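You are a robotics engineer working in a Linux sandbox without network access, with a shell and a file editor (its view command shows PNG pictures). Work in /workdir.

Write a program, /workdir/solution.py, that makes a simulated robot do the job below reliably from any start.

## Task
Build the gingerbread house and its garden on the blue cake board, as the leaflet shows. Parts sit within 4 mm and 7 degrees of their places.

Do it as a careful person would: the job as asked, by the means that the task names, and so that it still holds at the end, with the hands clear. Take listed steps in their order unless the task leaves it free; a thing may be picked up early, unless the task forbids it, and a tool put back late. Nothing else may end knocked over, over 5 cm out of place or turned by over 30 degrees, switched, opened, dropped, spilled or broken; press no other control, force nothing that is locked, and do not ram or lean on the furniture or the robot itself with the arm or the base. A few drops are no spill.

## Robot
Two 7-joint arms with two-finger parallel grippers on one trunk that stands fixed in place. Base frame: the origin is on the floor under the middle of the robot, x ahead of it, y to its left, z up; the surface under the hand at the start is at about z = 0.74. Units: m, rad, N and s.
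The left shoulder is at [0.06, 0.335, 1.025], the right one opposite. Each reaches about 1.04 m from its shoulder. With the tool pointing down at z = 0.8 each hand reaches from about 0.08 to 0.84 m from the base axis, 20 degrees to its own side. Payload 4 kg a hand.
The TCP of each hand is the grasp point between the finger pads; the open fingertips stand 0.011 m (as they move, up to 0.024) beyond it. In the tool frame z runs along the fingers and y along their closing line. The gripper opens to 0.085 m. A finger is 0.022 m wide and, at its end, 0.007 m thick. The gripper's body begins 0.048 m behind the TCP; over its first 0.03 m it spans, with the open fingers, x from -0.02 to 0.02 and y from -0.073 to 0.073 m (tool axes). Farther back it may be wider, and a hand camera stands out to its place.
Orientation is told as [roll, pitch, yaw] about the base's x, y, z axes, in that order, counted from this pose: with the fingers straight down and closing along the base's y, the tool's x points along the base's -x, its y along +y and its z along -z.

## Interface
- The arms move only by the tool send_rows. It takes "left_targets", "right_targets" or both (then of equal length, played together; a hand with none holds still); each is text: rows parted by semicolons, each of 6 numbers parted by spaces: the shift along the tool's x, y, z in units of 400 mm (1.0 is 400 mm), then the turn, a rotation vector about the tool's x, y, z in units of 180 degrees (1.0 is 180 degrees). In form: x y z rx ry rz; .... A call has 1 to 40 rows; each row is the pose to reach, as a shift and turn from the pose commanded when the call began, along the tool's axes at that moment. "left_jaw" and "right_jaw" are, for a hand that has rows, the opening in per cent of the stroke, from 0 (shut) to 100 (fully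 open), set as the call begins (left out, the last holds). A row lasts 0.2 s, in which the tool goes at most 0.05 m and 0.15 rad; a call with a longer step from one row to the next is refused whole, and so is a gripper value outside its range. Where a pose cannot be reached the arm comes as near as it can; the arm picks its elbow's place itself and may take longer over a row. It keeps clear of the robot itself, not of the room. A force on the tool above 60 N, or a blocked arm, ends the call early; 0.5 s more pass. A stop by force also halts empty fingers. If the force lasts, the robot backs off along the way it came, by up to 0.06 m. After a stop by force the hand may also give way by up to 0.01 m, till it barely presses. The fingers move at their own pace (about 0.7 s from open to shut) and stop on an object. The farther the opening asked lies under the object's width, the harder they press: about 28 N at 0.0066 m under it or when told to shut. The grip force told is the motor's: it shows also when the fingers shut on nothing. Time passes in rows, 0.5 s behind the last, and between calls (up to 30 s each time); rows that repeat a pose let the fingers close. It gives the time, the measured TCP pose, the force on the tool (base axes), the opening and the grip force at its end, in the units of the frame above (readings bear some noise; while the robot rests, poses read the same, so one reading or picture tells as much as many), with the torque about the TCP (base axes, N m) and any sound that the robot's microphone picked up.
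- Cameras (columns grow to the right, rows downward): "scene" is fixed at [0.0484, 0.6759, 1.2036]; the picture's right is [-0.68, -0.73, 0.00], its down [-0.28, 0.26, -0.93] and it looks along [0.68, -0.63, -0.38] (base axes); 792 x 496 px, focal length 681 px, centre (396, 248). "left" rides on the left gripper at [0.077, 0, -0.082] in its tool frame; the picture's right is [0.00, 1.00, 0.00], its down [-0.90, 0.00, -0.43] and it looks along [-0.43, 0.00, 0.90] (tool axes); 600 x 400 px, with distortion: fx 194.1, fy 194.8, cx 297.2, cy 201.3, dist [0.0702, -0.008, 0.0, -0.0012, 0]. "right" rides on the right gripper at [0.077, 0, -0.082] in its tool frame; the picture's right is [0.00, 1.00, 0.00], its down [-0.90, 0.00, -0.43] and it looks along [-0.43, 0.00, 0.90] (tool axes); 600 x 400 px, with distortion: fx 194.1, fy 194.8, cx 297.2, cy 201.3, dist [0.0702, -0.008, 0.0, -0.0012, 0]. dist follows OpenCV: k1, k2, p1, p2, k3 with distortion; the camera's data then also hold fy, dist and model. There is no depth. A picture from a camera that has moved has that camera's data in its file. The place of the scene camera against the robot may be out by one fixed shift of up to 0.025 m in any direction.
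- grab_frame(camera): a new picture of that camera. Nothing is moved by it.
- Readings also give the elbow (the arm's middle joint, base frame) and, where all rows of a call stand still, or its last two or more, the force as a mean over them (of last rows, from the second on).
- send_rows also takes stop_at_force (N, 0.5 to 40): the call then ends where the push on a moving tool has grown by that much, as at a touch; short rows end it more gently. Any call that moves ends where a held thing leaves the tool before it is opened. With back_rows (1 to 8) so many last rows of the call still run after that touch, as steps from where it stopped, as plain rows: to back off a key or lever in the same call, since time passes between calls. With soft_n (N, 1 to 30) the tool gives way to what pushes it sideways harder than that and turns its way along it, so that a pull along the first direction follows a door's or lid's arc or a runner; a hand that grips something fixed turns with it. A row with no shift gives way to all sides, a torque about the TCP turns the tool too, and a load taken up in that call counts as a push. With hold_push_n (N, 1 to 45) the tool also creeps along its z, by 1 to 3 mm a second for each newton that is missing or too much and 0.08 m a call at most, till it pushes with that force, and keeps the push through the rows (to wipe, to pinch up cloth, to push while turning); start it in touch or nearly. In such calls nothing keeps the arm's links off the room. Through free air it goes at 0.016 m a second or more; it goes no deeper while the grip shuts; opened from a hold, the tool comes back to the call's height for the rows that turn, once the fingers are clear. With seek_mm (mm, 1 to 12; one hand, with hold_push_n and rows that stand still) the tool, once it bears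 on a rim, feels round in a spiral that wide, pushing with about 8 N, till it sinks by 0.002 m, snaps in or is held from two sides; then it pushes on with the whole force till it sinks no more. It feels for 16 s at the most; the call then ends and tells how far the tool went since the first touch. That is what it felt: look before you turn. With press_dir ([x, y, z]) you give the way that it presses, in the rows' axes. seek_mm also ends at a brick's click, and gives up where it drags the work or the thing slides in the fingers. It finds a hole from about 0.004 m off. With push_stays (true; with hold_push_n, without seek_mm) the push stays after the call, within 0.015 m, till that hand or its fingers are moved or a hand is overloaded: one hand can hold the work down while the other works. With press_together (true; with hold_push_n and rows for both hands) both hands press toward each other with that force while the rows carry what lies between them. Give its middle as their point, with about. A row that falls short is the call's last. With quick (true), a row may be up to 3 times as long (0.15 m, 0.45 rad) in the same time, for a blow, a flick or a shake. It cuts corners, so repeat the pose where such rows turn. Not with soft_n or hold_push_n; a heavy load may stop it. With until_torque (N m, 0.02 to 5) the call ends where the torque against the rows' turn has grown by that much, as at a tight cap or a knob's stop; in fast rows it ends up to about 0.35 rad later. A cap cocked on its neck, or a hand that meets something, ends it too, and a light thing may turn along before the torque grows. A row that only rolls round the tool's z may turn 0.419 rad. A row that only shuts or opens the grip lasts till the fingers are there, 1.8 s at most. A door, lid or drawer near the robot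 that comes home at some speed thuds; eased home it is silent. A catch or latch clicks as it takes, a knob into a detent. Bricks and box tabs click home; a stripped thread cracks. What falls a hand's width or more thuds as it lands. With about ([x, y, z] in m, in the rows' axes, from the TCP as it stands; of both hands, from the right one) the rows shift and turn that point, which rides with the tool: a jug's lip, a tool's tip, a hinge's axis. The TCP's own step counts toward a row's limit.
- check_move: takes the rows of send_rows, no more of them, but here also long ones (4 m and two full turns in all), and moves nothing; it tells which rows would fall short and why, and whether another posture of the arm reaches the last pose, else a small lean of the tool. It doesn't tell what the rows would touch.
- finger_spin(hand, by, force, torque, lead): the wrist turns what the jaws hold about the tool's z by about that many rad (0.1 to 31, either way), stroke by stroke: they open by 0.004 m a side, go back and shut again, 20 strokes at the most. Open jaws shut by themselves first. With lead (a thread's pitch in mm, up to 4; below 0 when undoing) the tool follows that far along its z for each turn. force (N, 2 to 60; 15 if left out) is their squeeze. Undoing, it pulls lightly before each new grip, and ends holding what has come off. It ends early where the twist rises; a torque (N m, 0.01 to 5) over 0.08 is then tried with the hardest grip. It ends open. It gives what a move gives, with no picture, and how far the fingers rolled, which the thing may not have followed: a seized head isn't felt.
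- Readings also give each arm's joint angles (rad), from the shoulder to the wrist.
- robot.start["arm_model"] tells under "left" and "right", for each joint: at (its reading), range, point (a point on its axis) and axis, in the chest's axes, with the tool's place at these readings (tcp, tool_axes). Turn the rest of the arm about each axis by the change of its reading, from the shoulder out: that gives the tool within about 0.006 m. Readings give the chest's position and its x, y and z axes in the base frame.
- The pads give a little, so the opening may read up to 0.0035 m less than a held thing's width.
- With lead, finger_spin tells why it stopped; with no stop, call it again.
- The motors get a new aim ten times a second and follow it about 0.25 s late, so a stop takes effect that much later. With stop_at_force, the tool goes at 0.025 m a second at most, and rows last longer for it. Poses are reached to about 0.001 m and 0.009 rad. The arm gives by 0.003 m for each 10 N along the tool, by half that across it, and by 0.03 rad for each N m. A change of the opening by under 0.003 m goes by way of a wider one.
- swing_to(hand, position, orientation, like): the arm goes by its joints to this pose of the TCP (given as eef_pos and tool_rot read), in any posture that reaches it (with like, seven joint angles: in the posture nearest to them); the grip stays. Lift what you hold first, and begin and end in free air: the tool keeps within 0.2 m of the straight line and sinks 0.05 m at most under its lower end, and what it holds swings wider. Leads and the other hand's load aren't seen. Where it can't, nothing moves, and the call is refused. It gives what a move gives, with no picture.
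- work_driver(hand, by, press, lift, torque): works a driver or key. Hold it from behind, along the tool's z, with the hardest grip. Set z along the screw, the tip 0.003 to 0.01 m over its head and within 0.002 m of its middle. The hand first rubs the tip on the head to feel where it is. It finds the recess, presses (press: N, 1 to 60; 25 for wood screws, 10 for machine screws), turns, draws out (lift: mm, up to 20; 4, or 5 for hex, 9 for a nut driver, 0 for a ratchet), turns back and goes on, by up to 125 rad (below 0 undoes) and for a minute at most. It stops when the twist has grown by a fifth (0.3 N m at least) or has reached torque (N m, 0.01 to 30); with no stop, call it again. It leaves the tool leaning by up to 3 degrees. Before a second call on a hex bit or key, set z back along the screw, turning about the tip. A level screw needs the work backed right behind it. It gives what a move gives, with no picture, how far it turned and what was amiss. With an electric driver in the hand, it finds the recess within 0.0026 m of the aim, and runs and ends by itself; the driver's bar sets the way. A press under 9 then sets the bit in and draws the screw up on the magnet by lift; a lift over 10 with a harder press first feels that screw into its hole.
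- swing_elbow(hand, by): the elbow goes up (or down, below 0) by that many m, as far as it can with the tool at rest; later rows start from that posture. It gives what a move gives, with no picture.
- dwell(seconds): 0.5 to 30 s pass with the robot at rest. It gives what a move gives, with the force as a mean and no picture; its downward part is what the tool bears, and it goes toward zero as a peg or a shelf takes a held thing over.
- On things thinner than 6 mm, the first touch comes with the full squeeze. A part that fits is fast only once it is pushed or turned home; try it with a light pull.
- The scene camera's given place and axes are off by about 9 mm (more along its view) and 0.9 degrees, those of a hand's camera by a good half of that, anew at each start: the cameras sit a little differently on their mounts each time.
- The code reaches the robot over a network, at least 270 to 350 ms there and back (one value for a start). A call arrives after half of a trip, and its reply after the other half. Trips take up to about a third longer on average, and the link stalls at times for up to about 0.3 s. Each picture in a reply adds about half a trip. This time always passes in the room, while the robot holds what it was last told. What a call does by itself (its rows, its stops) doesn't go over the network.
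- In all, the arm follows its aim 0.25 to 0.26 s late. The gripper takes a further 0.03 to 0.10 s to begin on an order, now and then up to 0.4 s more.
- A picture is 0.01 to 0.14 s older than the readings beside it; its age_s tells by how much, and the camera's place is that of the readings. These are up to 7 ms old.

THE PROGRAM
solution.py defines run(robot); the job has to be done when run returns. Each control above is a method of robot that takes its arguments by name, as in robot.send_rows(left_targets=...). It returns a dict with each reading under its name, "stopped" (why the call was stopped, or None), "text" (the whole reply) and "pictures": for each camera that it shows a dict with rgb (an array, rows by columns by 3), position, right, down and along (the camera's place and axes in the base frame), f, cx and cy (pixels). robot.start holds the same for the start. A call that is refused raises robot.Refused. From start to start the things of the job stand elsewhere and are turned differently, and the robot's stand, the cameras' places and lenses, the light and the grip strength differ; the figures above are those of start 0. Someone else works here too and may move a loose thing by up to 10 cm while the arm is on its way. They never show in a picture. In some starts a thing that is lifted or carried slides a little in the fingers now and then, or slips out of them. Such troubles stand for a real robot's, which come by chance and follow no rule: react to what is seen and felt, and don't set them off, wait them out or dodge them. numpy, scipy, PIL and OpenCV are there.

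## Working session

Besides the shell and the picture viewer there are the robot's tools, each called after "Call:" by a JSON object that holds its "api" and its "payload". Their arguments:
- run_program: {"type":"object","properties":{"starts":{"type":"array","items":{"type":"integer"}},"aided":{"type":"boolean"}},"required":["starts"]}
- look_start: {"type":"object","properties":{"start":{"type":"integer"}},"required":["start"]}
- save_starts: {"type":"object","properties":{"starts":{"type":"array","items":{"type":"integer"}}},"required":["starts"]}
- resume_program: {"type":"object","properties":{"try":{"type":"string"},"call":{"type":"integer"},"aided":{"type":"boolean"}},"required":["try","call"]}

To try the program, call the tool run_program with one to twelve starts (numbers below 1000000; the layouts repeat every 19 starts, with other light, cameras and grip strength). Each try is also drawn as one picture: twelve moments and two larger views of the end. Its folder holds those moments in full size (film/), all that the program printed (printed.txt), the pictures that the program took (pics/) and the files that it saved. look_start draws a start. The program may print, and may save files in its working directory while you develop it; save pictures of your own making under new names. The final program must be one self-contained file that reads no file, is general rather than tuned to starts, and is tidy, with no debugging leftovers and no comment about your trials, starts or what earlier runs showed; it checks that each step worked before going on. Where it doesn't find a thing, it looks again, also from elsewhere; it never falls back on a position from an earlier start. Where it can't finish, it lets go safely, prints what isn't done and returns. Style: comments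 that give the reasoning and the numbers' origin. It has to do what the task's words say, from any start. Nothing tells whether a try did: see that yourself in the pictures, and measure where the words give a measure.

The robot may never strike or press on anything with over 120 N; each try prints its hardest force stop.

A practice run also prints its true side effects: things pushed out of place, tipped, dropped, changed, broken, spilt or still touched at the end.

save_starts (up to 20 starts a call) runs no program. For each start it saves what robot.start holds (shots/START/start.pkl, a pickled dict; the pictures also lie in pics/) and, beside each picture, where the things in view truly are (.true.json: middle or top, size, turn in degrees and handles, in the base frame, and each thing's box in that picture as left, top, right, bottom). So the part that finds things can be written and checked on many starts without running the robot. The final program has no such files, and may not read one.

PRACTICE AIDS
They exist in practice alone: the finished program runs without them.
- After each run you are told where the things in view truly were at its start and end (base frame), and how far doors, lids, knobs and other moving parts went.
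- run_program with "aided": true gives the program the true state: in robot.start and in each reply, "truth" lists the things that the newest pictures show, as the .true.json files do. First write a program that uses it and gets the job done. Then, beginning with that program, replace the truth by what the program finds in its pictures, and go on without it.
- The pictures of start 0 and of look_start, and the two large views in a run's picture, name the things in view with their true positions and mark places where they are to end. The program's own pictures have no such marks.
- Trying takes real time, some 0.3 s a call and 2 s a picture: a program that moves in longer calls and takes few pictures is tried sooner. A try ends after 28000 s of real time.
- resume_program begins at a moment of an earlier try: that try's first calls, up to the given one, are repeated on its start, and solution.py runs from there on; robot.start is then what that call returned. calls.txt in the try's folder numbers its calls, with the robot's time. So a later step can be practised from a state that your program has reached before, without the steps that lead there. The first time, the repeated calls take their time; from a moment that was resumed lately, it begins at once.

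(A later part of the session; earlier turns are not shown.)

```bash
cd /workdir && cat src/30_vision.py src/40_search.py; cat exp/m2.py; ls runs | tail -30
```

```text
# -------------------------------------------------------------------------------------- vision

# The hand camera in the tool frame, as its pictures give it; the true mount is found at each start.
MOUNT = shift((76.8, 0, -81.4)) @ turn((-.3486, -.3486, 1.5413))
PIXEL = .6      # scatter of one edge point; thrice what is seen, since neighbours err alike


def spreads(shifts, turns):
    """The covariance of a twist with these standard deviations (mm, rad)."""
    return np.diag(np.r_[np.broadcast_to(shifts, 3), np.broadcast_to(turns, 3)] ** 2.)


def seen_from(at, doubt):
    """The covariance of a twist at this pose, as that of a twist at the origin."""
    axes = at[:3, :3]
    change = np.block([[axes, np.cross(at[:3, 3], axes.T).T], [0 * axes, axes]])
    return change @ doubt @ change.T


class Body:
    """A thing and its pose: in the base frame or, while an arm holds it, in that arm's tool frame."""

    def __init__(self, shape, at, doubt=spreads(5, .05)):
        self.shape, self.pose, self.doubt, self.arm, self.seat = shape, at, doubt, None, None

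    def place(self, view=None):
        """Its pose in the base frame, now or in a view."""
        if self.arm is None:
            return self.pose
        return (view.tools[self.arm] if view else self.arm.tool) @ self.pose

    def middle(self):
        return carried(self.place(), self.shape.middle[None])[0]

    def loosen(self, shifts, turns):
        """Allows for its having moved by so much about its middle."""
        self.doubt = seen_from(shift(self.shape.middle), spreads(shifts, turns))


def white_of(rgb):
    """The camera's colour cast, from the bright grey pixels (mostly the table)."""
    pixels = rgb[::4, ::4].reshape(-1, 3).astype(float)
    grey = pixels[(pixels.min(1) > 120) & (pixels.max(1) < 245) & (np.ptp(pixels, axis=1) < 40)]
    return np.median(grey / grey[:, :1], axis=0) if len(grey) > 500 else np.full(3, np.nan)


def looks_of(rgb):
    """How much each pixel has each look (0 to 255), by colour ratios that shade hardly changes."""
    r, g, b = np.moveaxis(rgb + 8, -1, 0)
    warm, rich = np.log(r / g), np.log(r / b)
    maps = np.zeros((PLAIN + 1,) + r.shape, np.float32)
    maps[RED] = ramp(warm - .3 * rich, .35, .6)
    maps[GREEN] = ramp(warm, .18, -.05) * ramp(rich - warm, .35, .55)
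    brown = ramp(rich, .25, .5) * ramp(warm, .05, .15) * (1 - maps[RED]) * (1 - maps[GREEN])
    # Biscuit and wood lie on two near curves; this line between them sorts 98 % of their pixels.
    # Beside green, biscuit is blurred into the colour of wood.
    maps[BISCUIT] = brown * np.maximum(ramp(warm + .57 * b / r, .565, .615), cv2.dilate(maps[GREEN], np.ones((5, 5))))
    maps[WOOD] = brown - maps[BISCUIT]
    maps[BLUE] = ramp(-rich, .35, .6)
    maps[WHITE] = ramp(np.abs(rich), .55, .3) * ramp(b, 50, 90)
    maps[ICING] = ramp(cv2.morphologyEx(b, cv2.MORPH_TOPHAT, np.ones((9, 9))), 10, 45)
    maps[PLAIN] = 1
    return (maps * ramp(np.maximum(r, np.maximum(g, b)), 30, 50) * 255).astype(np.uint8)


class View:
    """Where a hand camera stands and how both hands stand in its way; with a picture once it is taken."""

    def __init__(self, arm, tools, widths, rgb=None):
        self.arm, self.tools, self.rgb = arm, tools, rgb
        self.hands = [(gripper(widths[a]), tools[a]) for a in tools]
        self.wobble, self.covers = Body(None, np.eye(4)), {}

    @cached_property
    def looks(self):
        return looks_of((self.rgb / np.nanmedian(self.arm.whites, axis=0)).astype(np.float32))

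    @cached_property
    def likes(self):
        """How far each pixel speaks for each surface; one of no known look, as on a blurred edge, says little."""
        looks = np.moveaxis(self.looks[:PLAIN], 0, -1).astype(np.float32)
        unknown = np.maximum(255 - looks[..., :ICING].sum(-1, keepdims=True), 0)
        return np.minimum(looks @ LIKE.T + .4 * unknown, 255).astype(np.uint8)

    @cached_property
    def features(self):
        points, marks = cv2.SIFT_create().detectAndCompute(cv2.cvtColor(self.rgb, cv2.COLOR_RGB2GRAY), None)
        return np.array([point.pt for point in points]), marks

    @property
    def camera(self):
        return self.tools[self.arm] @ self.arm.mount.pose @ self.wobble.pose

    def pixels(self, points):
        """Pixels of points in the camera frame, and which of them are in the picture."""
        lens = self.arm.lens
        k1, k2, p1, p2, k3 = lens['dist']
        depth = np.maximum(points[..., 2], 1)
        x, y = points[..., 0] / depth, points[..., 1] / depth
        rr = np.minimum(x * x + y * y, 4)       # the lens formula folds back far outside the picture
        grow = 1 + rr * (k1 + rr * (k2 + rr * k3))
        u = lens['f'] * (x * grow + 2 * p1 * x * y + p2 * (rr + 2 * x * x)) + lens['cx']
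        v = lens['fy'] * (y * grow + 2 * p2 * x * y + p1 * (rr + 2 * y * y)) + lens['cy']
        rows, columns = lens['rgb'].shape[:2]
        return np.stack([u, v], -1), (depth > 20) & (u > 3) & (u < columns - 4) & (v > 3) & (v < rows - 4)

    def rays(self, pixels):
        """The lines of sight of pixels, as unit vectors in the base frame."""
        lens = self.arm.lens
        matrix = np.array([(lens['f'], 0, lens['cx']), (0, lens['fy'], lens['cy']), (0, 0, 1)])
        flat = cv2.undistortPoints(np.array(pixels, float).reshape(-1, 1, 2), matrix, np.array(lens['dist']))[:, 0]
        return unit(np.c_[flat, np.ones(len(flat))]) @ self.camera[:3, :3].T

    def unexplained(self, bodies):
        """The pixels that neither a hand nor one of the bodies covers; the board and racks cover nothing."""
        rows, columns = self.rgb.shape[:2]
        grid = np.mgrid[1.5:columns:4, 1.5:rows:4].T
        eye, far = self.camera[:3, 3], None
        covered = np.zeros(grid.shape[:2], np.uint8)
        for shape, at in self.hands + [(body.shape, body.place(self)) for body in bodies if body.shape not in BASES]:
            if (shape, at.tobytes()) not in self.covers:
                far = eye + 1200 * self.rays(grid) if far is None else far
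                self.covers[shape, at.tobytes()] = shape.blocks(carried(inv(at), eye[None])[0], carried(inv(at), far))
            covered |= self.covers[shape, at.tobytes()].reshape(covered.shape)
        covered = cv2.dilate(cv2.resize(covered, (columns, rows), interpolation=cv2.INTER_NEAREST), np.ones((5, 5)))
        return (covered == 0) & (self.rgb.max(-1) > 40)

    def hidden(self, points, bodies, hands=True):
        """Which points (base frame) lie behind one of the bodies or a hand."""
        eye = self.camera[:3, 3]
        result = np.zeros(len(points), bool)
        for shape, at in self.hands * hands + [(body.shape, body.place(self)) for body in bodies]:
            back = inv(at)
            result[~result] = shape.blocks(carried(back, eye[None])[0], carried(back, points[~result]))
        return result

    def outline(self, body, bodies, every=1):
        """The body's edge points that show in this view, in its frame: places, outward ways, looks."""
        edges = {name: column[::every] for name, column in body.shape.edges.items()}
        at = body.place(self)
        into = inv(self.camera) @ at
        sight = unit(inv(into)[:3, 3] - edges['at'])
        outward = np.cross(edges['tangent'], sight)
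        steep = norm(outward, axis=1) > .25     # an edge seen end on has no clear sides
        outward = unit(outward)
        first, second = dot(edges['first'], sight), dot(edges['second'], sight)
        sharp, line = edges['kind'] == SHARP, edges['kind'] == LINE
        # A sharp edge shows where one of its faces turns away, or where the two differ in look.
        border = (first > .1) & (edges['look'] != edges['other'])
        shows = np.where(sharp, border | (first * second < 0), np.where(line, first > .3, dot(outward, edges['first']) >= 0))
        look = np.where(sharp & ~border & (first < .1), edges['other'], edges['look'])
        toward = np.where((first > 0)[:, None], edges['second'], edges['first'])
        outward[sharp & (dot(outward, toward) < 0)] *= -1
        # The line of sight touches a ball or a rod a little nearer than its middle.
        lean = (edges['radius'] / norm(inv(into)[:3, 3] - edges['at'], axis=1))[:, None]
        points = edges['at'] + edges['radius'][:, None] * (outward * np.sqrt(np.maximum(1 - lean ** 2, 0)) + sight * lean)
        keep = np.flatnonzero(shows & steep & (look != PLAIN) & self.pixels(carried(into, points))[1])
        # A point just outside the edge must be in plain view too, or the edge cannot be told.
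        beside = carried(at, points[keep] + np.where(line[keep], 0, 1.5)[:, None] * outward[keep])
        lost = self.hidden(beside, bodies)
        # Nor can biscuit be told against biscuit behind it.
        brown = ~lost & (look[keep] == BISCUIT)
        behind = beside[brown] + 300 * unit(beside[brown] - self.camera[:3, 3])
        lost[brown] = self.hidden(behind, [other for other in bodies if other.shape in PARTS], hands=False)
        # Nor a stick with beads or a ring near it: lines of sight are followed down to 2 mm above the board.
        for board, by in itertools.product([b for b in bodies if b.shape is BOARD and b is not body], (-2, 1.5, 4)):
            white = ~lost & (look[keep] == WHITE)
            near = carried(at, points[keep[white]] + by * outward[keep[white]])
            sights = unit(near - self.camera[:3, 3])
            lengths = (near[:, 2] - board.pose[2, 3] - 2) / np.maximum(-sights[:, 2], .1)
            lost[white] = self.hidden(near + lengths[:, None] * sights, [board], hands=False)
        keep = keep[~lost]
        if self.rgb is not None:    # black pixels are a hand's, where its model falls short
            u, v = (self.pixels(carried(into, points[keep]))[0].T + .5).astype(int)
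            keep = keep[self.rgb[v, u].max(-1) > 40]
        return points[keep], outward[keep], look[keep]

    def slopes(self, body, points, outward):
        """Pixels of edge points, their run per mm outward, and the edges' answers to twists of body and camera."""
        into = inv(self.camera) @ body.place(self)
        seen, seen_outward = carried(into, points), outward @ into[:3, :3].T
        pixels = self.pixels(seen)[0]
        run = (self.pixels(seen + .1 * seen_outward)[0] - pixels) / .1
        scale = norm(run, axis=1, keepdims=True)
        return (pixels, run / scale, scale * np.c_[outward, np.cross(points, outward)],
                -scale * np.c_[seen_outward, np.cross(seen, seen_outward)])

    def offsets(self, pixels, ways, look, reach):
        """How many pixels along its way the picture has each edge, and how clear that edge is (0 to 1)."""
        steps = np.arange(-reach - 2.5, reach + 2.6, .5)
        u, v = np.moveaxis(pixels[:, None] + steps[:, None] * ways[:, None], -1, 0).astype(np.float32)
        rows = len(self.rgb)
        colour = cv2.remap(self.rgb.astype(np.float32), u, v, cv2.INTER_LINEAR, borderMode=cv2.BORDER_REPLICATE)
        line = (look == ICING)[:, None]
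        sheet = (np.where(line, BISCUIT, look[:, None]) * rows + np.clip(v, 0, rows - 1)).astype(np.float32)
        alike = cv2.remap(np.vstack(self.looks), u, sheet, cv2.INTER_LINEAR) / 255

        def near(values, by):
            return values[:, 4 + by:len(steps) - 4 + by]

        blue = colour[..., 2]
        ridge = near(blue, 0) - (near(blue, -4) + near(blue, 4)) / 2
        change = near(colour, 2) - near(colour, -2)
        strength = np.select([line, look[:, None] == GREEN], [ridge, change @ (1, -1, 0)], norm(change, axis=-1))
        # White on the white table shows only by being brighter than its shadow.
        brighter = (look == WHITE)[:, None] * ramp(near(blue, -3) - near(blue, 3), 5, 30)
        inner, outer = np.maximum(near(alike, -3), near(alike, -4)), np.minimum(near(alike, 3), near(alike, 4))
        fits = np.where(line, np.maximum(near(alike, -4), near(alike, 4)), inner * np.maximum(1 - outer / np.maximum(inner, .01), brighter))
        before, here, after = strength[:, :-2], strength[:, 1:-1], strength[:, 2:]
        clear = fits[:, 1:-1] * ramp(here, 8, 40) * ((here >= before) & (here > after))
        best = np.arange(len(pixels)), np.argmax(clear * np.exp(-(steps[5:-5] / reach) ** 2), axis=1)
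        bend = np.minimum(before[best] - 2 * here[best] + after[best], -1e-6)
        return steps[5:-5][best[1]] + .25 * np.clip((before[best] - after[best]) / bend, -2, 2), clear[best]


WOBBLE = spreads(.3, .0015)     # what calibration leaves of a camera's error, anew in each view


def weighed(slopes, trust, look):
    """Least-squares weights of edge points. Blur makes a whole outline seem up to 0.3 pixels too fat or too thin."""
    shared = trust * (look != ICING)
    return slopes.T * trust - np.outer(slopes.T @ shared, shared) / (shared.sum() + 1 / .3 ** 2)


def fit(views, movers, bodies, reaches=(6, 4, 3, 2, 2), mounts=(), start=None):
    """Moves the movers (and mounts) till their edges lie on those in the pictures.

    Each one's pose and doubt count as what is known beforehand, and are replaced by the result.
    The bodies are all that may stand in the way; the first mover may start from another pose.
    Returns for each mover how many of its edge points should show and what share of these was
    found within a pixel.
    """
    unknown = [*movers, *mounts, *(view.wobble for view in views)]
    known = [(u.pose, inv(u.doubt)) for u in (*movers, *mounts)] + [(np.eye(4), inv(WOBBLE))] * len(views)
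    columns = {u: np.arange(6 * k, 6 * k + 6) for k, u in enumerate(unknown)}
    bodies = list({*bodies, *movers})
    outlines = {}
    if start is not None:
        movers[0].pose = start
    for count, reach in enumerate(reaches):
        blocks, tally = [], {mover: np.zeros(2) for mover in movers}
        for view, mover in itertools.product(views, movers):
            if count % 2 == 0:
                outlines[view, mover] = view.outline(mover, bodies)
            points, outward, look = outlines[view, mover]
            if len(points):
                pixels, ways, by_body, by_camera = view.slopes(mover, points, outward)
                offset, clear = view.offsets(pixels, ways, look, reach)
                moving = [mover, view.wobble] + [view.arm.mount] * (view.arm.mount in mounts)
                blocks.append((np.concatenate([columns[u] for u in moving]),
                               np.hstack([by_body, by_camera, by_camera][:len(moving)]), offset, clear, look))
                tally[mover] += len(points), np.sum((clear > .3) & (np.abs(offset) < 1))
        step = np.zeros(6 * len(unknown))
        for tolerance in reach * np.array([1, .5, .3, .2, .2]):
            weight, pull = np.zeros((len(step), len(step))), np.zeros(len(step))
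            for u, (before, sure) in zip(unknown, known):
                weight[np.ix_(columns[u], columns[u])] = sure
                pull[columns[u]] = sure @ twist(inv(u.pose) @ before)
            for index, slopes, offset, clear, look in blocks:
< truncated lines 261-285 >
...ok) @ slopes))

# -------------------------------------------------------------------------------------- search

def find_leaflet(views, table):
    """The leaflet as a body, from features of its print that two pictures share; None if too few do."""
    points = [np.zeros((0, 3))]
    for one, other in itertools.combinations(views, 2):
        pairs = cv2.BFMatcher().knnMatch(one.features[1], other.features[1], 2)
        pairs = np.array([(a.queryIdx, a.trainIdx) for a, b in pairs if a.distance < .8 * b.distance])
        if len(pairs):
            eyes = one.camera[:3, 3], other.camera[:3, 3]
            rays = one.rays(one.features[0][pairs[:, 0]]), other.rays(other.features[0][pairs[:, 1]])
            across = np.cross(*rays)
            depths = [dot(np.cross(eyes[1] - eyes[0], ray), across) / (dot(across, across) + 1e-9) for ray in rays[::-1]]
            a, b = (eye + depth[:, None] * ray for eye, depth, ray in zip(eyes, depths, rays))
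            points.append((a + b)[(norm(a - b, axis=1) < 12) & (norm(across, axis=1) > .2) & (depths[0] > 100)] / 2)
    points = np.vstack(points) - table * Z
    points = points[(points[:, 2] > 25) & (points[:, 2] < 260) & (norm(points, axis=1) < 1300)]
    if len(points) < 40:
        return None
    # Slid down a slope of 60 degrees, the card's points fall on the line of its foot.
    turns = spin(np.arange(-45, 45, .5))
    local = carried(inv(turns), points)
    feet = local[..., 0] - local[..., 2] / np.tan(np.radians(60))
    levels = np.arange(500, 1200, 2)
    votes = [np.convolve(np.histogram(foot, levels)[0], np.hanning(11), 'same') for foot in feet]
    way, level = np.unravel_index(np.argmax(votes), np.shape(votes))
    on = np.abs(feet[way] - levels[level]) < 10
    ends = np.sort(local[way, on, 1])[[1, -2]] if on.sum() > 30 else (0, 0)
    # The print is 385 mm wide, with a margin of 20. What is not seen of it may lie on either side.
    return leaflet(turns[way] @ shift((np.median(feet[way, on]), np.mean(ends), table)),
                   max(410 - np.ptp(ends) / 2, 215)) if 280 < np.ptp(ends) < 430 else None


def leaflet(foot, half):
    """A card of size A3 that leans back at 60 degrees from the middle of its foot."""
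    return Body(Shape('leaflet', [Prism([(0, 0), (230, 0), (152, 263)], 1, -half, half)], cell=3), foot)


# How far a pixel of each look (columns) speaks for a surface (rows). At a half it says nothing
# either way: icing lies on biscuit, and parts stand on the board and the racks.
LIKE = np.array([[1, .5, .5, 0, 0, 0, .6], [.7, 1, 0, 0, 0, 0, 0], [0, 0, 1, 0, 0, 0, .5], [.5, .5, .5, 1, 0, 0, .3],
                 [.7, .5, .5, 0, 1, 0, .3], [0, 0, 0, 0, 0, .55, .45], [.4, 0, 0, 0, 0, 0, .6], [0] * 7], np.float32)
TELLING = 2 * LIKE.max(1) - 1       # the most that a surface can say; white says little on a white table


class Witness:
    """Judges poses of a shape by the colours that the pictures have where it would be."""

    def __init__(self, shape, views, bodies, holder=None):
        self.shape = shape
        self.sights = [(view, inv(view.camera) @ (view.tools[holder] if holder else np.eye(4)), view.unexplained(bodies))
                       for view in views]

    def judge(self, poses, count=600, hides=None):
        """For each pose the area (square pixels) that speaks for it less that against it, and the most that could."""
        at, normal, look, each = self.shape.sample(count)
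        gain, shown = np.zeros((2, len(poses)))
        for view, eye, free in self.sights:
            into = (eye @ poses).astype(np.float32)
            seen = carried(into, at)
            facing = -np.einsum('nij,ni->nj', into[:, :3, :3], into[:, :3, 3]) @ normal.T - dot(at, normal)
            which, patch = np.nonzero(facing > 0)
            seen = seen[which, patch]
            pixels, inside = view.pixels(seen)
            u, v = ((pixels.T + .5) * inside).astype(int)
            area = (inside & free[v, u]) * facing[which, patch] * each * view.arm.lens['f'] ** 2 / dot(seen, seen) ** 1.5
            if hides:
                area *= ~view.hidden(carried(view.camera, seen), hides, hands=False)
            gain += np.bincount(which, area * (view.likes[v, u, look[patch]] / 127.5 - 1), len(poses))
            shown += np.bincount(which, area * TELLING[look[patch]], len(poses))
        return gain, shown

    def spots(self, look, points):
        """Which points have this look in the pictures that show them, of which there must be two."""
        votes, seen = np.zeros((2, len(points)))
        for view, eye, free in self.sights:
            pixels, inside = view.pixels(carried(eye.astype(np.float32), points.astype(np.float32)))
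            u, v = (pixels[inside].T + .5).astype(int)
            votes[inside] += free[v, u] * cv2.dilate(view.looks[look], np.ones((3, 3)))[v, u] / 255
            seen[inside] += free[v, u]
        return (votes > 1.5) & (votes > .65 * seen)

    def climb(self, poses, floor=-np.inf, keep=50):
        """Improves the best of the poses by ever smaller random steps; returns the best few."""
        flat = self.shape in BASES

        def score(tried, count):
            gain = self.judge(tried, count)[0]
            sunk = floor - 3 - carried(tried, self.shape.sample(100)[0])[..., 2].min(1)
            return gain - np.abs(gain) * ramp(sunk, 0, 10)

        middle = shift(self.shape.middle)
        poses = poses[np.argsort(-score(poses, 100))[:keep]]
        for size in np.geomspace(.3, .02, 8 if flat else 14):
            steps = RANDOM.normal(size=(len(poses), 400 // keep, 6)) * size * np.repeat((.6 * self.shape.radius, 1), 3)
            steps *= (RANDOM.random(steps.shape) < .6) * ((1, 1, 0, 0, 0, 1) if flat else 1)
            steps[:, 0] = 0
            tried = poses[:, None] @ middle @ untwist(steps.reshape(-1, 6)).reshape(len(poses), -1, 4, 4) @ inv(middle)
            scores = score(tried.reshape(-1, 4, 4), 100 if size > .1 else 300).reshape(len(poses), -1)
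            poses = tried[np.arange(len(poses)), scores.argmax(1)][np.argsort(-scores.max(1))]
            keep = max(6, round(keep * .8))
            poses = poses[:keep]
        return poses


def nearest_views(views, point, count):
    """The views that have the point in plain sight, the nearest first."""
    showing = [view for view in views
               if view.pixels(carried(inv(view.camera), point[None]))[1][0] and not view.hidden(point[None], [])[0]]
    return sorted(showing, key=lambda view: norm(view.camera[:3, 3] - point))[:count]


def guesses(shape, look, spots, count=2000):
    """Random poses that put a patch of this look on one of the spots: upright, lying, or any way."""
    rests = np.array([np.eye(4), spin(90, X), spin(-90, X), spin(90, Y)])[RANDOM.integers(4, size=count)]
    leans = turn(RANDOM.normal(size=(count, 3)) * RANDOM.choice((.02, .2, 1), (count, 1)))
    turns = spin(RANDOM.uniform(0, 360, count)) @ (np.eye(4) if shape in BASES else leans @ rests)
    at, normal, looks, _ = shape.sample(600)
    anchors = RANDOM.choice(at[(looks == look) & ((normal[:, 2] > .9) | (shape not in BASES))], count)
    return shift(RANDOM.choice(spots, count)) @ turns @ shift(-anchors)


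def sightings(shape, views, bodies, low, high, floor):
    """Yields, for the largest unexplained blobs of the shape's colour between two corners, the
    poses that explain the blob best and the views that show it."""
    look = RED if shape in (ROOF, LOLLIPOP) else shape.solids[0].face
    grid = np.stack(np.meshgrid(*map(np.arange, low, high, (6, 6, 6))), -1)
    spots = Witness(shape, views, bodies).spots(look, grid.reshape(-1, 3)).reshape(grid.shape[:3])
    blobs = ndimage.label(ndimage.maximum_filter(spots, 5 if shape in BASES else 3))[0] * spots
    sizes = np.bincount(blobs[spots])
    for blob in np.argsort(-sizes)[:4]:
        if sizes[blob] > sizes.max() / (4 if shape in BASES else 20):
            points = grid[blobs == blob]
            near = nearest_views(views, np.median(points, axis=0), 5)
            if len(near) > 1:
                yield Witness(shape, near, bodies).climb(guesses(shape, look, points), floor), near


def credit(body, views, bodies):
    """How well the pictures bear out a body's pose: its colours' share for less against, and its area."""
    others = [other for other in bodies if other is not body]
    hides = [body] + [other for other in others if other.shape in BASES]
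    gain, shown = Witness(body.shape, views, others, body.arm).judge(body.pose[None], hides=hides)
    return gain[0] / max(shown[0], 1), shown[0]


def measure(body, views, bodies, hint=None):
    """Fits a body to the pictures, near where it is thought to be; returns whether they bear it out.

    The fit is tried with a short and a long reach for the edges, from the hinted pose and, unless
    most edges are found, from those of many likely poses that agree best with the colours.
    An unlikely result must be up to a third better than a likely one.
    """
    known, best, result = (body.pose, body.doubt), (0, 0), None

    def starts():
        yield known[0], (2, 2, 2)
        yield (known[0], (6, 4, 3, 2, 2)) if hint is None else (hint, (3, 2, 2))
        if best[1] < .65:
            steps = RANDOM.multivariate_normal(np.zeros(6), known[1], 3000) * RANDOM.choice((1, 2, 5), (3000, 1))
            poses = known[0] @ untwist(steps)
            witness = Witness(body.shape, views, [other for other in bodies if other is not body], body.arm)
            for at in poses[np.argsort(-witness.judge(poses, 100)[0])[:4]]:
                yield at, (5, 3, 2, 2)

    for start, reaches in starts():
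        body.pose, body.doubt = known
        shown, share = fit(views, [body], bodies, reaches, start=start)[0]
        colours, moved = credit(body, views, bodies)[0], twist(inv(known[0]) @ body.pose)
        worth = share * (1 + min(colours, 1)) * (1 - ramp(np.sqrt(moved @ inv(known[1]) @ moved), 1.5, 4.5) / 4)
        if shown > 12 and share > .4 and colours > .1 and worth > 1.03 * best[0]:
            best, result = (worth, share), (body.pose, body.doubt)
    body.pose, body.doubt = result or known
    return result is not None


def search(shape, views, bodies, low, high, floor):
    """Looks for a part between two corners; returns it as a body, or None."""
    best, found = 0, None
    for poses, near in sightings(shape, views, bodies, low, high, floor):
        poses = [at for k, at in enumerate(poses) if all(shape.apart(at, other) > 4 for other in poses[:k])]
        # Half a turn leaves a roof panel as it was, but swaps the zigs and zags of its icing.
        for at in poses + [at @ ROOF.alike[1] for at in poses if shape is ROOF]:
            body = Body(shape, at, spreads(4, .1))
            _, share = fit(near, [body], bodies, (5, 4, 3, 2))[0]
            colours, area = credit(body, near, bodies)
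            if share > .4 and colours > .25 and share * colours * area ** .2 > best:
                best, found = share * colours * area ** .2, body
    return found


def search_base(shape, views, bodies, table):
    """Looks for the board or a rack on the table; returns it as a body, or None."""
    top = table - shape.box[0, 2]
    best, found = 0, None
    for poses, near in sightings(shape, views, bodies, (250, -750, top), (1050, 750, top + 1), -np.inf):
        # The slabs are nearly square, so each quarter turn is tried; beads or packed parts tell the right one.
        centre = shift(shape.solids[0].box.mean(0))
        for quarter in spin([0, 90, 180, 270]):
            body = Body(shape, poses[0] @ centre @ quarter @ inv(centre), spreads((15, 15, 1), (.002, .002, .08)))
            _, share = fit(near, [body], bodies, (12, 8, 6, 4, 3, 2))[0]
            packed = [credit(Body(part, body.pose @ at), near, bodies)[0] for part, at in PACKED.get(shape, ())]
            worth = share * max(credit(body, near, bodies)[0], 0) * (1 + np.mean(packed or [0]))
            if worth > max(best, .1):
                best, found = worth, body
    return found
def run(robot,state=None):
    j=begin(robot,Job); global MINUTES; MINUTES=27
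    try:
        j.explore(); place=STEPS[6][0][1]
        for _ in range(6):
            L=[b for b in j.bodies if b.shape is LOLLIPOP]
            try:
                j.bring([j.holder().held] if j.holder() else L,place)
            except Trouble as e: log('T',e)
            b=min(L,key=lambda b:j.misfit(b,place))
            if not j.holder() and j.misfit(b,place)<2: break
        for _ in range(3):
            try: j.pick([b],j.board.pose@place@LOLLIPOP.alike); break
            except Trouble as e: log('T',e)
        arm=j.holder(); eye=arm.other
        goals=lambda:j.board.pose@place@LOLLIPOP.alike
        def target():
            T=goals()@inv(b.pose); return T[np.argmin(norm(twist(inv(arm.tool)@T)[:,3:],axis=1))]
        T=target(); busy=np.array([shift(25*Z)@T,T]); j.go(arm,busy[0]); j.inspect(eye,b,.7,[arm.picture()],busy)
        k=int(RANDOM.integers(5))
        for n in range(99):
            j.expect_slide(arm); V=[arm.picture(),eye.picture()]; measure(b,V,j.bodies); j.expect_slide(arm); j.board.loosen((3,3,.4),(.001,.001,.02)); fit(V,[j.board,b],j.bodies,(2,2,2))
            T=target(); arm.settle(shift(20*Z)@T); j.lower(arm,T,1.5)
            off=(inv(T)@arm.tool); off=(arm.tool-T)[:3,3]
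            if off[2]>4: log('MISSED',off); arm.line(shift(20*Z)@T,4); continue
            k=(k+1)%5; w=arm.width; grip=inv(b.pose); arm.held=None; b.arm,b.pose=None,b.place()
            if k in(3,4): arm.line(shift(1.5*Z)@arm.aim)
            if k in(1,4): arm.send([arm.aim],**{arm.name+'_jaw':(w+3.3)/.85})
            if k==2: arm.send([arm.aim],**{arm.name+'_jaw':(w-.3)/.85})
            w2=arm.width
            arm.jaws(44); robot.dwell(seconds=.5)
            V=[arm.picture(),eye.picture()]; b.loosen(2,.08); measure(b,V,j.bodies)
            t=min([t for t in _STORE['truth'] if 'lolli' in t['name']],key=lambda t:norm(np.array(t['centre'])*1000-b.middle()))
            y=unit(arm.tool[:3,1]*(1,1,0)); x=np.cross(y,Z)
            log('TRIAL',k,'tilt',t['tilt'],'off',np.array([off@x,off@y,off[2]]),'lean',np.degrees([b.pose[:3,2]@x,b.pose[:3,2]@y]),'w %.1f %.1f'%(w,w2),'tool z %.2f y %.2f'%(arm.tool[2,2],arm.tool[2,1]))
            if t['tilt']>30: break
            ball=carried(b.pose,52*Z[None])[0]; G=shift(ball-carried(inv(grip),52*Z[None])[0]@T[:3,:3].T-T[:3,3])@T
            arm.settle(G); arm.jaws(0); arm.held=b; b.arm=arm; b.pose=inv(arm.tool)@b.pose
            T=target(); arm.line(shift(3*Z)@T,3); arm.line(shift(20*Z)@T,5)
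    except Exception: log(traceback.format_exc())
005_start17
006_start13
006_start4
007_start1
007_start13
007_start16
007_start17
007_start2
007_start3
007_start6
007_start7
008_start0
008_start10
008_start17
008_start2
009_start0
009_start10
010_start0
010_start1
010_start4
011_start0
011_start1
011_start3
011_start4
011_start5
012_start0
013_start1
013_start3
013_start5
013_start6
```

```bash
cd /workdir && grep -n "CHECK\|ROOM" runs/013_start3/log.txt | head -8 | cut -c1-700; grep -n "CHECK\|ROOM" runs/013_start5/log.txt | head -6 | cut -c1-700; cat exp/lg.sh
```

```text
183:[221 r613 c134 s341] CHECK right hand would fall short: row 8, 9, 10, 11 (row 8: joint 5, 7 at its end (1 is at the shoulder); short by 0.001 m and 0.052 rad; another posture of the arm reaches the last pose)
184:[221 r613 c134 s341] ROOM [[30.0, 30.0, 30.0, 30.0, 30.0, 30.0, 30.0, 30.0, 30.0, 30.0, 30.0], [30.0, 30.0, 30.0, 30.0, 30.0, 30.0, 30.0, 30.0, 30.0, 30.0, 30.0], [152.0, 152.0, 152.0, 152.0, 152.0, 152.0, 152.0, 152.0, 152.0, 152.0, 152.0]] elbow off [np.float64(57.0), np.float64(48.0)] [ 1.2   1.27  0.34  0.94 -2.31 -1.37 -2.44]
188:[224 r616 c134 s344] CHECK right hand would fall short: row 4, 5, 6, 7, 8 (row 4: joint 5, 7 at its end (1 is at the shoulder); short by 0.001 m and 0.14 rad; another posture of the arm reaches the last pose)
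189:[224 r616 c134 s344] ROOM [[30.0, 30.0, 30.0, 30.0, 30.0, 30.0, 30.0, 30.0], [30.0, 30.0, 30.0, 30.0, 30.0, 30.0, 30.0, 30.0], [157.0, 158.0, 159.0, 160.0, 161.0, 162.0, 163.0, 164.0]] elbow off [np.float64(57.0), np.float64(63.0)] [ 1.24  1.26  0.43  0.98 -2.39 -1.31 -3.05]
192:[225 r617 c134 s344] CHECK right hand would fall short: row 6, 7, 8 (row 6: joint 5, 7 at its end (1 is at the shoulder); short by 0.002 m and 0.14 rad; another posture of the arm reaches the last pose)
193:[225 r617 c134 s344] ROOM [[30.0, 30.0, 30.0, 30.0, 30.0, 30.0, 30.0, 30.0], [30.0, 30.0, 30.0, 30.0, 30.0, 30.0, 30.0, 30.0], [157.0, 157.0, 158.0, 159.0, 159.0, 160.0, 161.0, 162.0]] elbow off [np.float64(57.0), np.float64(63.0)] [ 1.24  1.26  0.43  0.98 -2.39 -1.31 -3.05]
201:[226 r623 c137 s344] CHECK right hand would fall short: row 7, 8, 9, 10 (row 7: joint 5, 7 at its end (1 is at the shoulder); short by 0.002 m and 0.052 rad; another posture of the arm reaches the last pose)
202:[226 r623 c137 s344] ROOM [[30.0, 30.0, 30.0, 30.0, 30.0, 30.0, 30.0, 30.0, 30.0, 30.0], [30.0, 30.0, 30.0, 30.0, 30.0, 30.0, 30.0, 30.0, 30.0, 30.0], [157.0, 157.0, 170.0, 183.0, 197.0, 211.0, 225.0, 240.0, 254.0, 269.0]] elbow off [np.float64(57.0), np.float64(63.0)] [ 1.24  1.26  0.43  0.98 -2.39 -1.31 -3.05]
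182:[207 r587 c129 s334] CHECK right hand would fall short: row 10 (row 10: the arm would meet the other arm; short by 0.007 m and 0.017 rad; no clear posture reaches the last pose from here; it does with the tool turned by [0.0, 0.244, -0.07] rad about the base axes)
183:[207 r587 c129 s334] ROOM [[30.0, 30.0, 30.0, 30.0, 30.0, 30.0, 30.0, 30.0, 30.0, 30.0], [30.0, 30.0, 30.0, 30.0, 30.0, 30.0, 30.0, 30.0, 30.0, 30.0], [210.0, 175.0, 141.0, 110.0, 81.0, 57.0, 41.0, 35.0, 35.0, 37.0]] elbow off [np.float64(55.0), np.float64(30.0)] [ 0.26  0.29 -0.29  1.95  0.39  0.84 -0.04]
#!/bin/bash
# lg.sh run [pattern]
grep -v -E '^\[[^]]*\]    \. |\]   pic ' /workdir/runs/$1/log.txt | grep -E "${2:-.}" | sed -e 's/np\.float64//g; s/np\.True_/T/g; s/np\.False_/F/g; s/  */ /g; s/\[ /[/g' | cut -c1-${W:-190}
```

```bash
cd /workdir && sed -n 150,184p runs/013_start3/log.txt | cut -c1-230; echo; sed -n 165,200p runs/013_start5/log.txt | cut -c1-230
```

```text
[187 r526 c124 s280] follow cake board True [24, 25, 26] moved [-0.4 -0.2 -0.4 -0.   0.  -0. ] [672.     0.83] (0.3s)
[187 r526 c125 s280] PUT right lollipop [-80. -35.   0.]
[189 r532 c125 s288]    . send_rows right 10  [587.3  56.6 852.5] q [ 1.2   1.14  0.22  1.27 -2.03 -1.17  1.34] F [-0.8, -0.3, -0.4] w 0.0229  
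[190 r534 c125 s288]   pic 27 right
[192 r538 c125 s293]    . send_rows left 10  [711.7  25.8 917. ] q [ 0.49  1.02 -0.01  0.62  0.13  1.35  1.64] F [0.6, -0.3, -0.2] w 0.0852  
[193 r540 c125 s293]   pic 28 left
[193 r541 c127 s293] measure lollipop True [27, 28] moved [ 2.1 -0.6  1.4 -0.3 -1.2 -2.2] blur 0.76 fit 173 0.68 credit 0.87 1279 (1.6s)
[195 r546 c127 s298]    . send_rows left 7  [639.4 -45.9 912.6] q [0.73 0.76 0.05 1.29 0.39 0.72 1.72] F [-0.4, 0.6, -0.9] w 0.0852  
[196 r548 c127 s298]   pic 29 left
[196 r549 c129 s298] measure lollipop True [27, 28, 29] moved [ 1.6 -1.   0.7 -0.4 -1.2 -2.8] blur 0.59 fit 257 0.54 credit 0.84 1366 (1.7s)
[196 r552 c131 s298] follow cake board True [27, 28, 29] moved [ 0.2  0.3  0.1  0.   0.1 -0. ] [649.     0.82] (0.3s)
[197 r559 c132 s304]    . send_rows right 3  [590.   59.2 852.4] q [ 1.14  1.25  0.19  0.94 -2.18 -1.42  1.47] F [1.0, -0.2, 0.2] w 0.0229  
[198 r560 c132 s305]    . send_rows right 1  [589.5  60.1 852.5] q [ 1.15  1.25  0.19  0.95 -2.18 -1.42  1.46] F [0.1, -0.4, -0.2] w 0.0229  
[199 r561 c132 s306]    . send_rows right 1  [589.5  58.7 852.7] q [ 1.14  1.25  0.19  0.94 -2.19 -1.42  1.47] F [0.7, 0.6, -0.6] w 0.0229  
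[200 r564 c132 s308]    . send_rows right 7 {'stop_at_force': 7} [590.2  59.6 827.9] q [ 1.15  1.3   0.21  0.93 -2.2  -1.4   1.45] F [-1.1, -0.3, -0.2] w 0.0229  
[201 r567 c132 s310]    . send_rows right 6 {'stop_at_force': 7} [590.3  59.9 821.4] q [ 1.15  1.31  0.21  0.92 -2.2  -1.4   1.44] F [-0.4, 0.8, -1.0] w 0.0223 row 6 (right hand): the force on the tool changed by as much as was as
[202 r570 c132 s310]   pic 30 left
[203 r572 c132 s310]   pic 31 right
[203 r572 c132 s310] follow cake board True [30, 31] moved [-0.   0.3 -0.   0.   0.  -0. ] [390.     0.86] (0.2s)
[203 r573 c133 s310] measure lollipop True [30, 31] moved [ 2.4 -2.2  1.3 -2.3 -2.1 -2.4] blur 0.94 fit 153 0.77 credit 0.92 1160 (0.7s)
[204 r577 c133 s315]    . send_rows right 8  [588.   58.9 851.3] q [ 1.15  1.26  0.2   0.94 -2.19 -1.42  1.46] F [-0.6, 0.4, 0.0] w 0.0223  
[204 r577 c133 s315] T the lollipop did not go home
[204 r577 c133 s315] PUT right lollipop [-80. -35.   0.]
[204 r578 c134 s315] route right NONE [588.8  58.5 853.1] z[ 0.73 -0.55 -0.41] x[0.55 0.11 0.83] (1.0s)
[206 r584 c134 s319]    . send_rows left 8  [ 626.9  -13.1 1071.3] q [ 0.65  0.58 -0.02  1.08  0.29  1.1   1.75] F [0.3, 0.3, -0.7] w 0.0852  
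[208 r588 c134 s322]    . send_rows left 9  [ 557.3  179.1 1072.3] q [0.46 0.3  0.17 1.45 0.02 1.11 1.2 ] F [0.5, -0.2, 0.4] w 0.0852  
[210 r592 c134 s325]    . send_rows left 9  [ 490.3  369.9 1070.8] q [ 0.2   0.23  0.39  1.54 -0.12  1.3   0.75] F [-0.2, 0.6, -0.3] w 0.0852  
[212 r596 c134 s328]    . send_rows left 9  [449.6 480.3 983.3] q [ 0.05  0.34  0.56  1.7  -0.18  1.16  0.56] F [-0.6, 0.2, -0.2] w 0.0852  
[214 r600 c134 s331]    . send_rows right 10  [588.7  59.5 853. ] q [ 1.21  1.27  0.37  0.95 -2.34 -1.35  0.29] F [-1.1, 0.0, -0.4] w 0.0223  
[216 r604 c134 s335]    . send_rows right 11  [588.7  58.8 851.3] q [ 1.3   1.31  0.63  0.95 -2.59 -1.27 -1.02] F [0.2, 0.3, -0.6] w 0.0223  
[217 r606 c134 s337]    . swing_elbow right 1 {'by': 0.02} [589.   58.5 851.6] q [ 1.2   1.27  0.35  0.94 -2.33 -1.37 -1.13] F [0.3, -0.6, -0.3] w 0.0223  
[219 r610 c134 s340]    . send_rows right 10  [588.2  59.4 851.4] q [ 1.28  1.3   0.57  0.94 -2.53 -1.3  -2.35] F [0.2, -0.3, -0.3] w 0.0223  
[220 r612 c134 s341]    . swing_elbow right 1 {'by': 0.02} [588.2  59.  851.6] q [ 1.2   1.27  0.34  0.94 -2.31 -1.37 -2.44] F [-0.2, -0.6, 0.1] w 0.0223  
[221 r613 c134 s341] CHECK right hand would fall short: row 8, 9, 10, 11 (row 8: joint 5, 7 at its end (1 is at the shoulder); short by 0.001 m and 0.052 rad; another posture of the arm reaches the last pose)
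[221 r613 c134 s341] ROOM [[30.0, 30.0, 30.0, 30.0, 30.0, 30.0, 30.0, 30.0, 30.0, 30.0, 30.0], [30.0, 30.0, 30.0, 30.0, 30.0, 30.0, 30.0, 30.0, 30.0, 30.0, 30.0], [152.0, 152.0, 152.0, 152.0, 152.0, 152.0, 152.0, 152.0, 152.0, 152

[188 r553 c128 s304] measure lollipop True [32] moved [ 0.2 -1.1  0.5  0.2  0.   0. ] blur 1.61 fit 78 0.95 credit 0.99 580 (0.2s)
[189 r555 c128 s307]    . send_rows left 1  [611.1 150.1 866. ] q [ 0.47  0.85  0.36  1.17 -0.32  1.24 -1.8 ] F [-1.0, 1.2, -0.3] w 0.036  
[190 r556 c128 s308]    . send_rows left 1  [611.3 149.3 865.6] q [ 0.47  0.85  0.36  1.18 -0.31  1.23 -1.8 ] F [-0.6, 0.4, -1.2] w 0.036  
[191 r557 c128 s309]    . send_rows left 1  [612.1 149.5 866.3] q [ 0.47  0.85  0.36  1.18 -0.31  1.23 -1.8 ] F [-0.7, -0.9, 0.1] w 0.036  
[192 r559 c128 s312]    . send_rows left 9 {'stop_at_force': 7} [609.4 150.7 825.7] q [ 0.46  0.89  0.34  1.24 -0.34  1.12 -1.76] F [-0.3, 3.3, 5.6] w 0.036  
[193 r560 c128 s313]    . send_rows left 1  [609.  150.3 822.9] q [ 0.46  0.89  0.35  1.24 -0.34  1.12 -1.78] F [0.0, 5.4, 8.6] w 0.036  
[194 r561 c128 s314]    . send_rows left 1  [609.2 149.9 822.7] q [ 0.47  0.9   0.35  1.24 -0.34  1.12 -1.78] F [-0.4, 5.7, 7.9] w 0.036  
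[195 r562 c128 s315]    . send_rows left 1  [608.8 149.4 822.2] q [ 0.47  0.9   0.35  1.23 -0.34  1.13 -1.78] F [0.1, 6.1, 9.4] w 0.036  
[196 r564 c128 s317]    . send_rows left 1 {'left_jaw': 0.0} [608.7 149.4 822.3] q [ 0.47  0.9   0.35  1.23 -0.34  1.14 -1.78] F [0.3, 7.8, 7.8] w 0.0234  
[196 r564 c128 s317] take got 23.4 (2.0s)
[197 r567 c128 s319]    . send_rows left 8  [607.4 145.9 860.1] q [ 0.49  0.87  0.37  1.16 -0.3   1.25 -1.82] F [-1.4, 0.6, -1.0] w 0.0234  
[197 r567 c128 s319] route left NONE [606.1 151.  847.7] z[-0.04 -0.04 -1.  ] x[-0.15  0.99 -0.03] (0.0s)
[199 r571 c129 s322]    . send_rows right 8  [ 546.7 -172.7  900.5] q [ 0.04  0.67 -0.22  1.44 -0.11  1.1   0.01] F [0.3, -0.3, 0.7] w 0.0851  
[201 r576 c129 s326]    . send_rows right 10  [ 449.6 -480.3  977.2] q [-0.4   0.33 -0.04  1.7   0.01  1.11  0.36] F [-0.1, 0.0, 0.4] w 0.0851  
[203 r578 c129 s329]    . send_rows left 5  [606.2 148.5 848.6] q [ 0.47  0.84  0.35  1.27 -0.34  1.12 -1.79] F [-0.1, 0.5, 0.5] w 0.0234  
[204 r580 c129 s329]   pic 33 left
[206 r586 c129 s334]    . send_rows right 9  [ 438.9 -197.8  934.4] q [ 0.26  0.29 -0.29  1.95  0.39  0.84 -0.04] F [0.1, 0.3, 0.0] w 0.0851  
[207 r587 c129 s334] CHECK right hand would fall short: row 10 (row 10: the arm would meet the other arm; short by 0.007 m and 0.017 rad; no clear posture reaches the last pose from here; it does with the tool turned by [0.0, 0.24
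[207 r587 c129 s334] ROOM [[30.0, 30.0, 30.0, 30.0, 30.0, 30.0, 30.0, 30.0, 30.0, 30.0], [30.0, 30.0, 30.0, 30.0, 30.0, 30.0, 30.0, 30.0, 30.0, 30.0], [210.0, 175.0, 141.0, 110.0, 81.0, 57.0, 41.0, 35.0, 35.0, 37.0]] elbow off [np
[207 r587 c129 s334] Traceback (most recent call last):
  File "solution.py", line 2119, in run
    T=target(); busy=np.array([shift(25*Z)@T,T]); j.go(arm,busy[0]); j.inspect(eye,b,.7,[arm.picture()],busy)
                                                                     ~~~~~~~~~^^^^^^^^^^^^^^^^^^^^^^^^^^^^^^^
  File "solution.py", line 1499, in inspect
    views.append(self.look_at(arm, body, busy, stay=not any(view.arm is arm for view in views)))
                 ~~~~~~~~~~~~^^^^^^^^^^^^^^^^^^^^^^^^^^^^^^^^^^^^^^^^^^^^^^^^^^^^^^^^^^^^^^^^^^
  File "solution.py", line 1493, in look_at
    return self.visit(arm, tools[np.argsort(blurs * np.linspace(1, 1.3, len(tools)))])
           ~~~~~~~~~~^^^^^^^^^^^^^^^^^^^^^^^^^^^^^^^^^^^^^^^^^^^^^^^^^^^^^^^^^^^^^^^^^
  File "solution.py", line 1467, in visit
    arm.travel(legs)
    ~~~~~~~~~~^^^^^^
  File "solution.py", line 1163, in travel
    raise Trouble(f'the {self.name} arm cannot follow its route')
<run_path>.Trouble: the right arm cannot follow its route
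```

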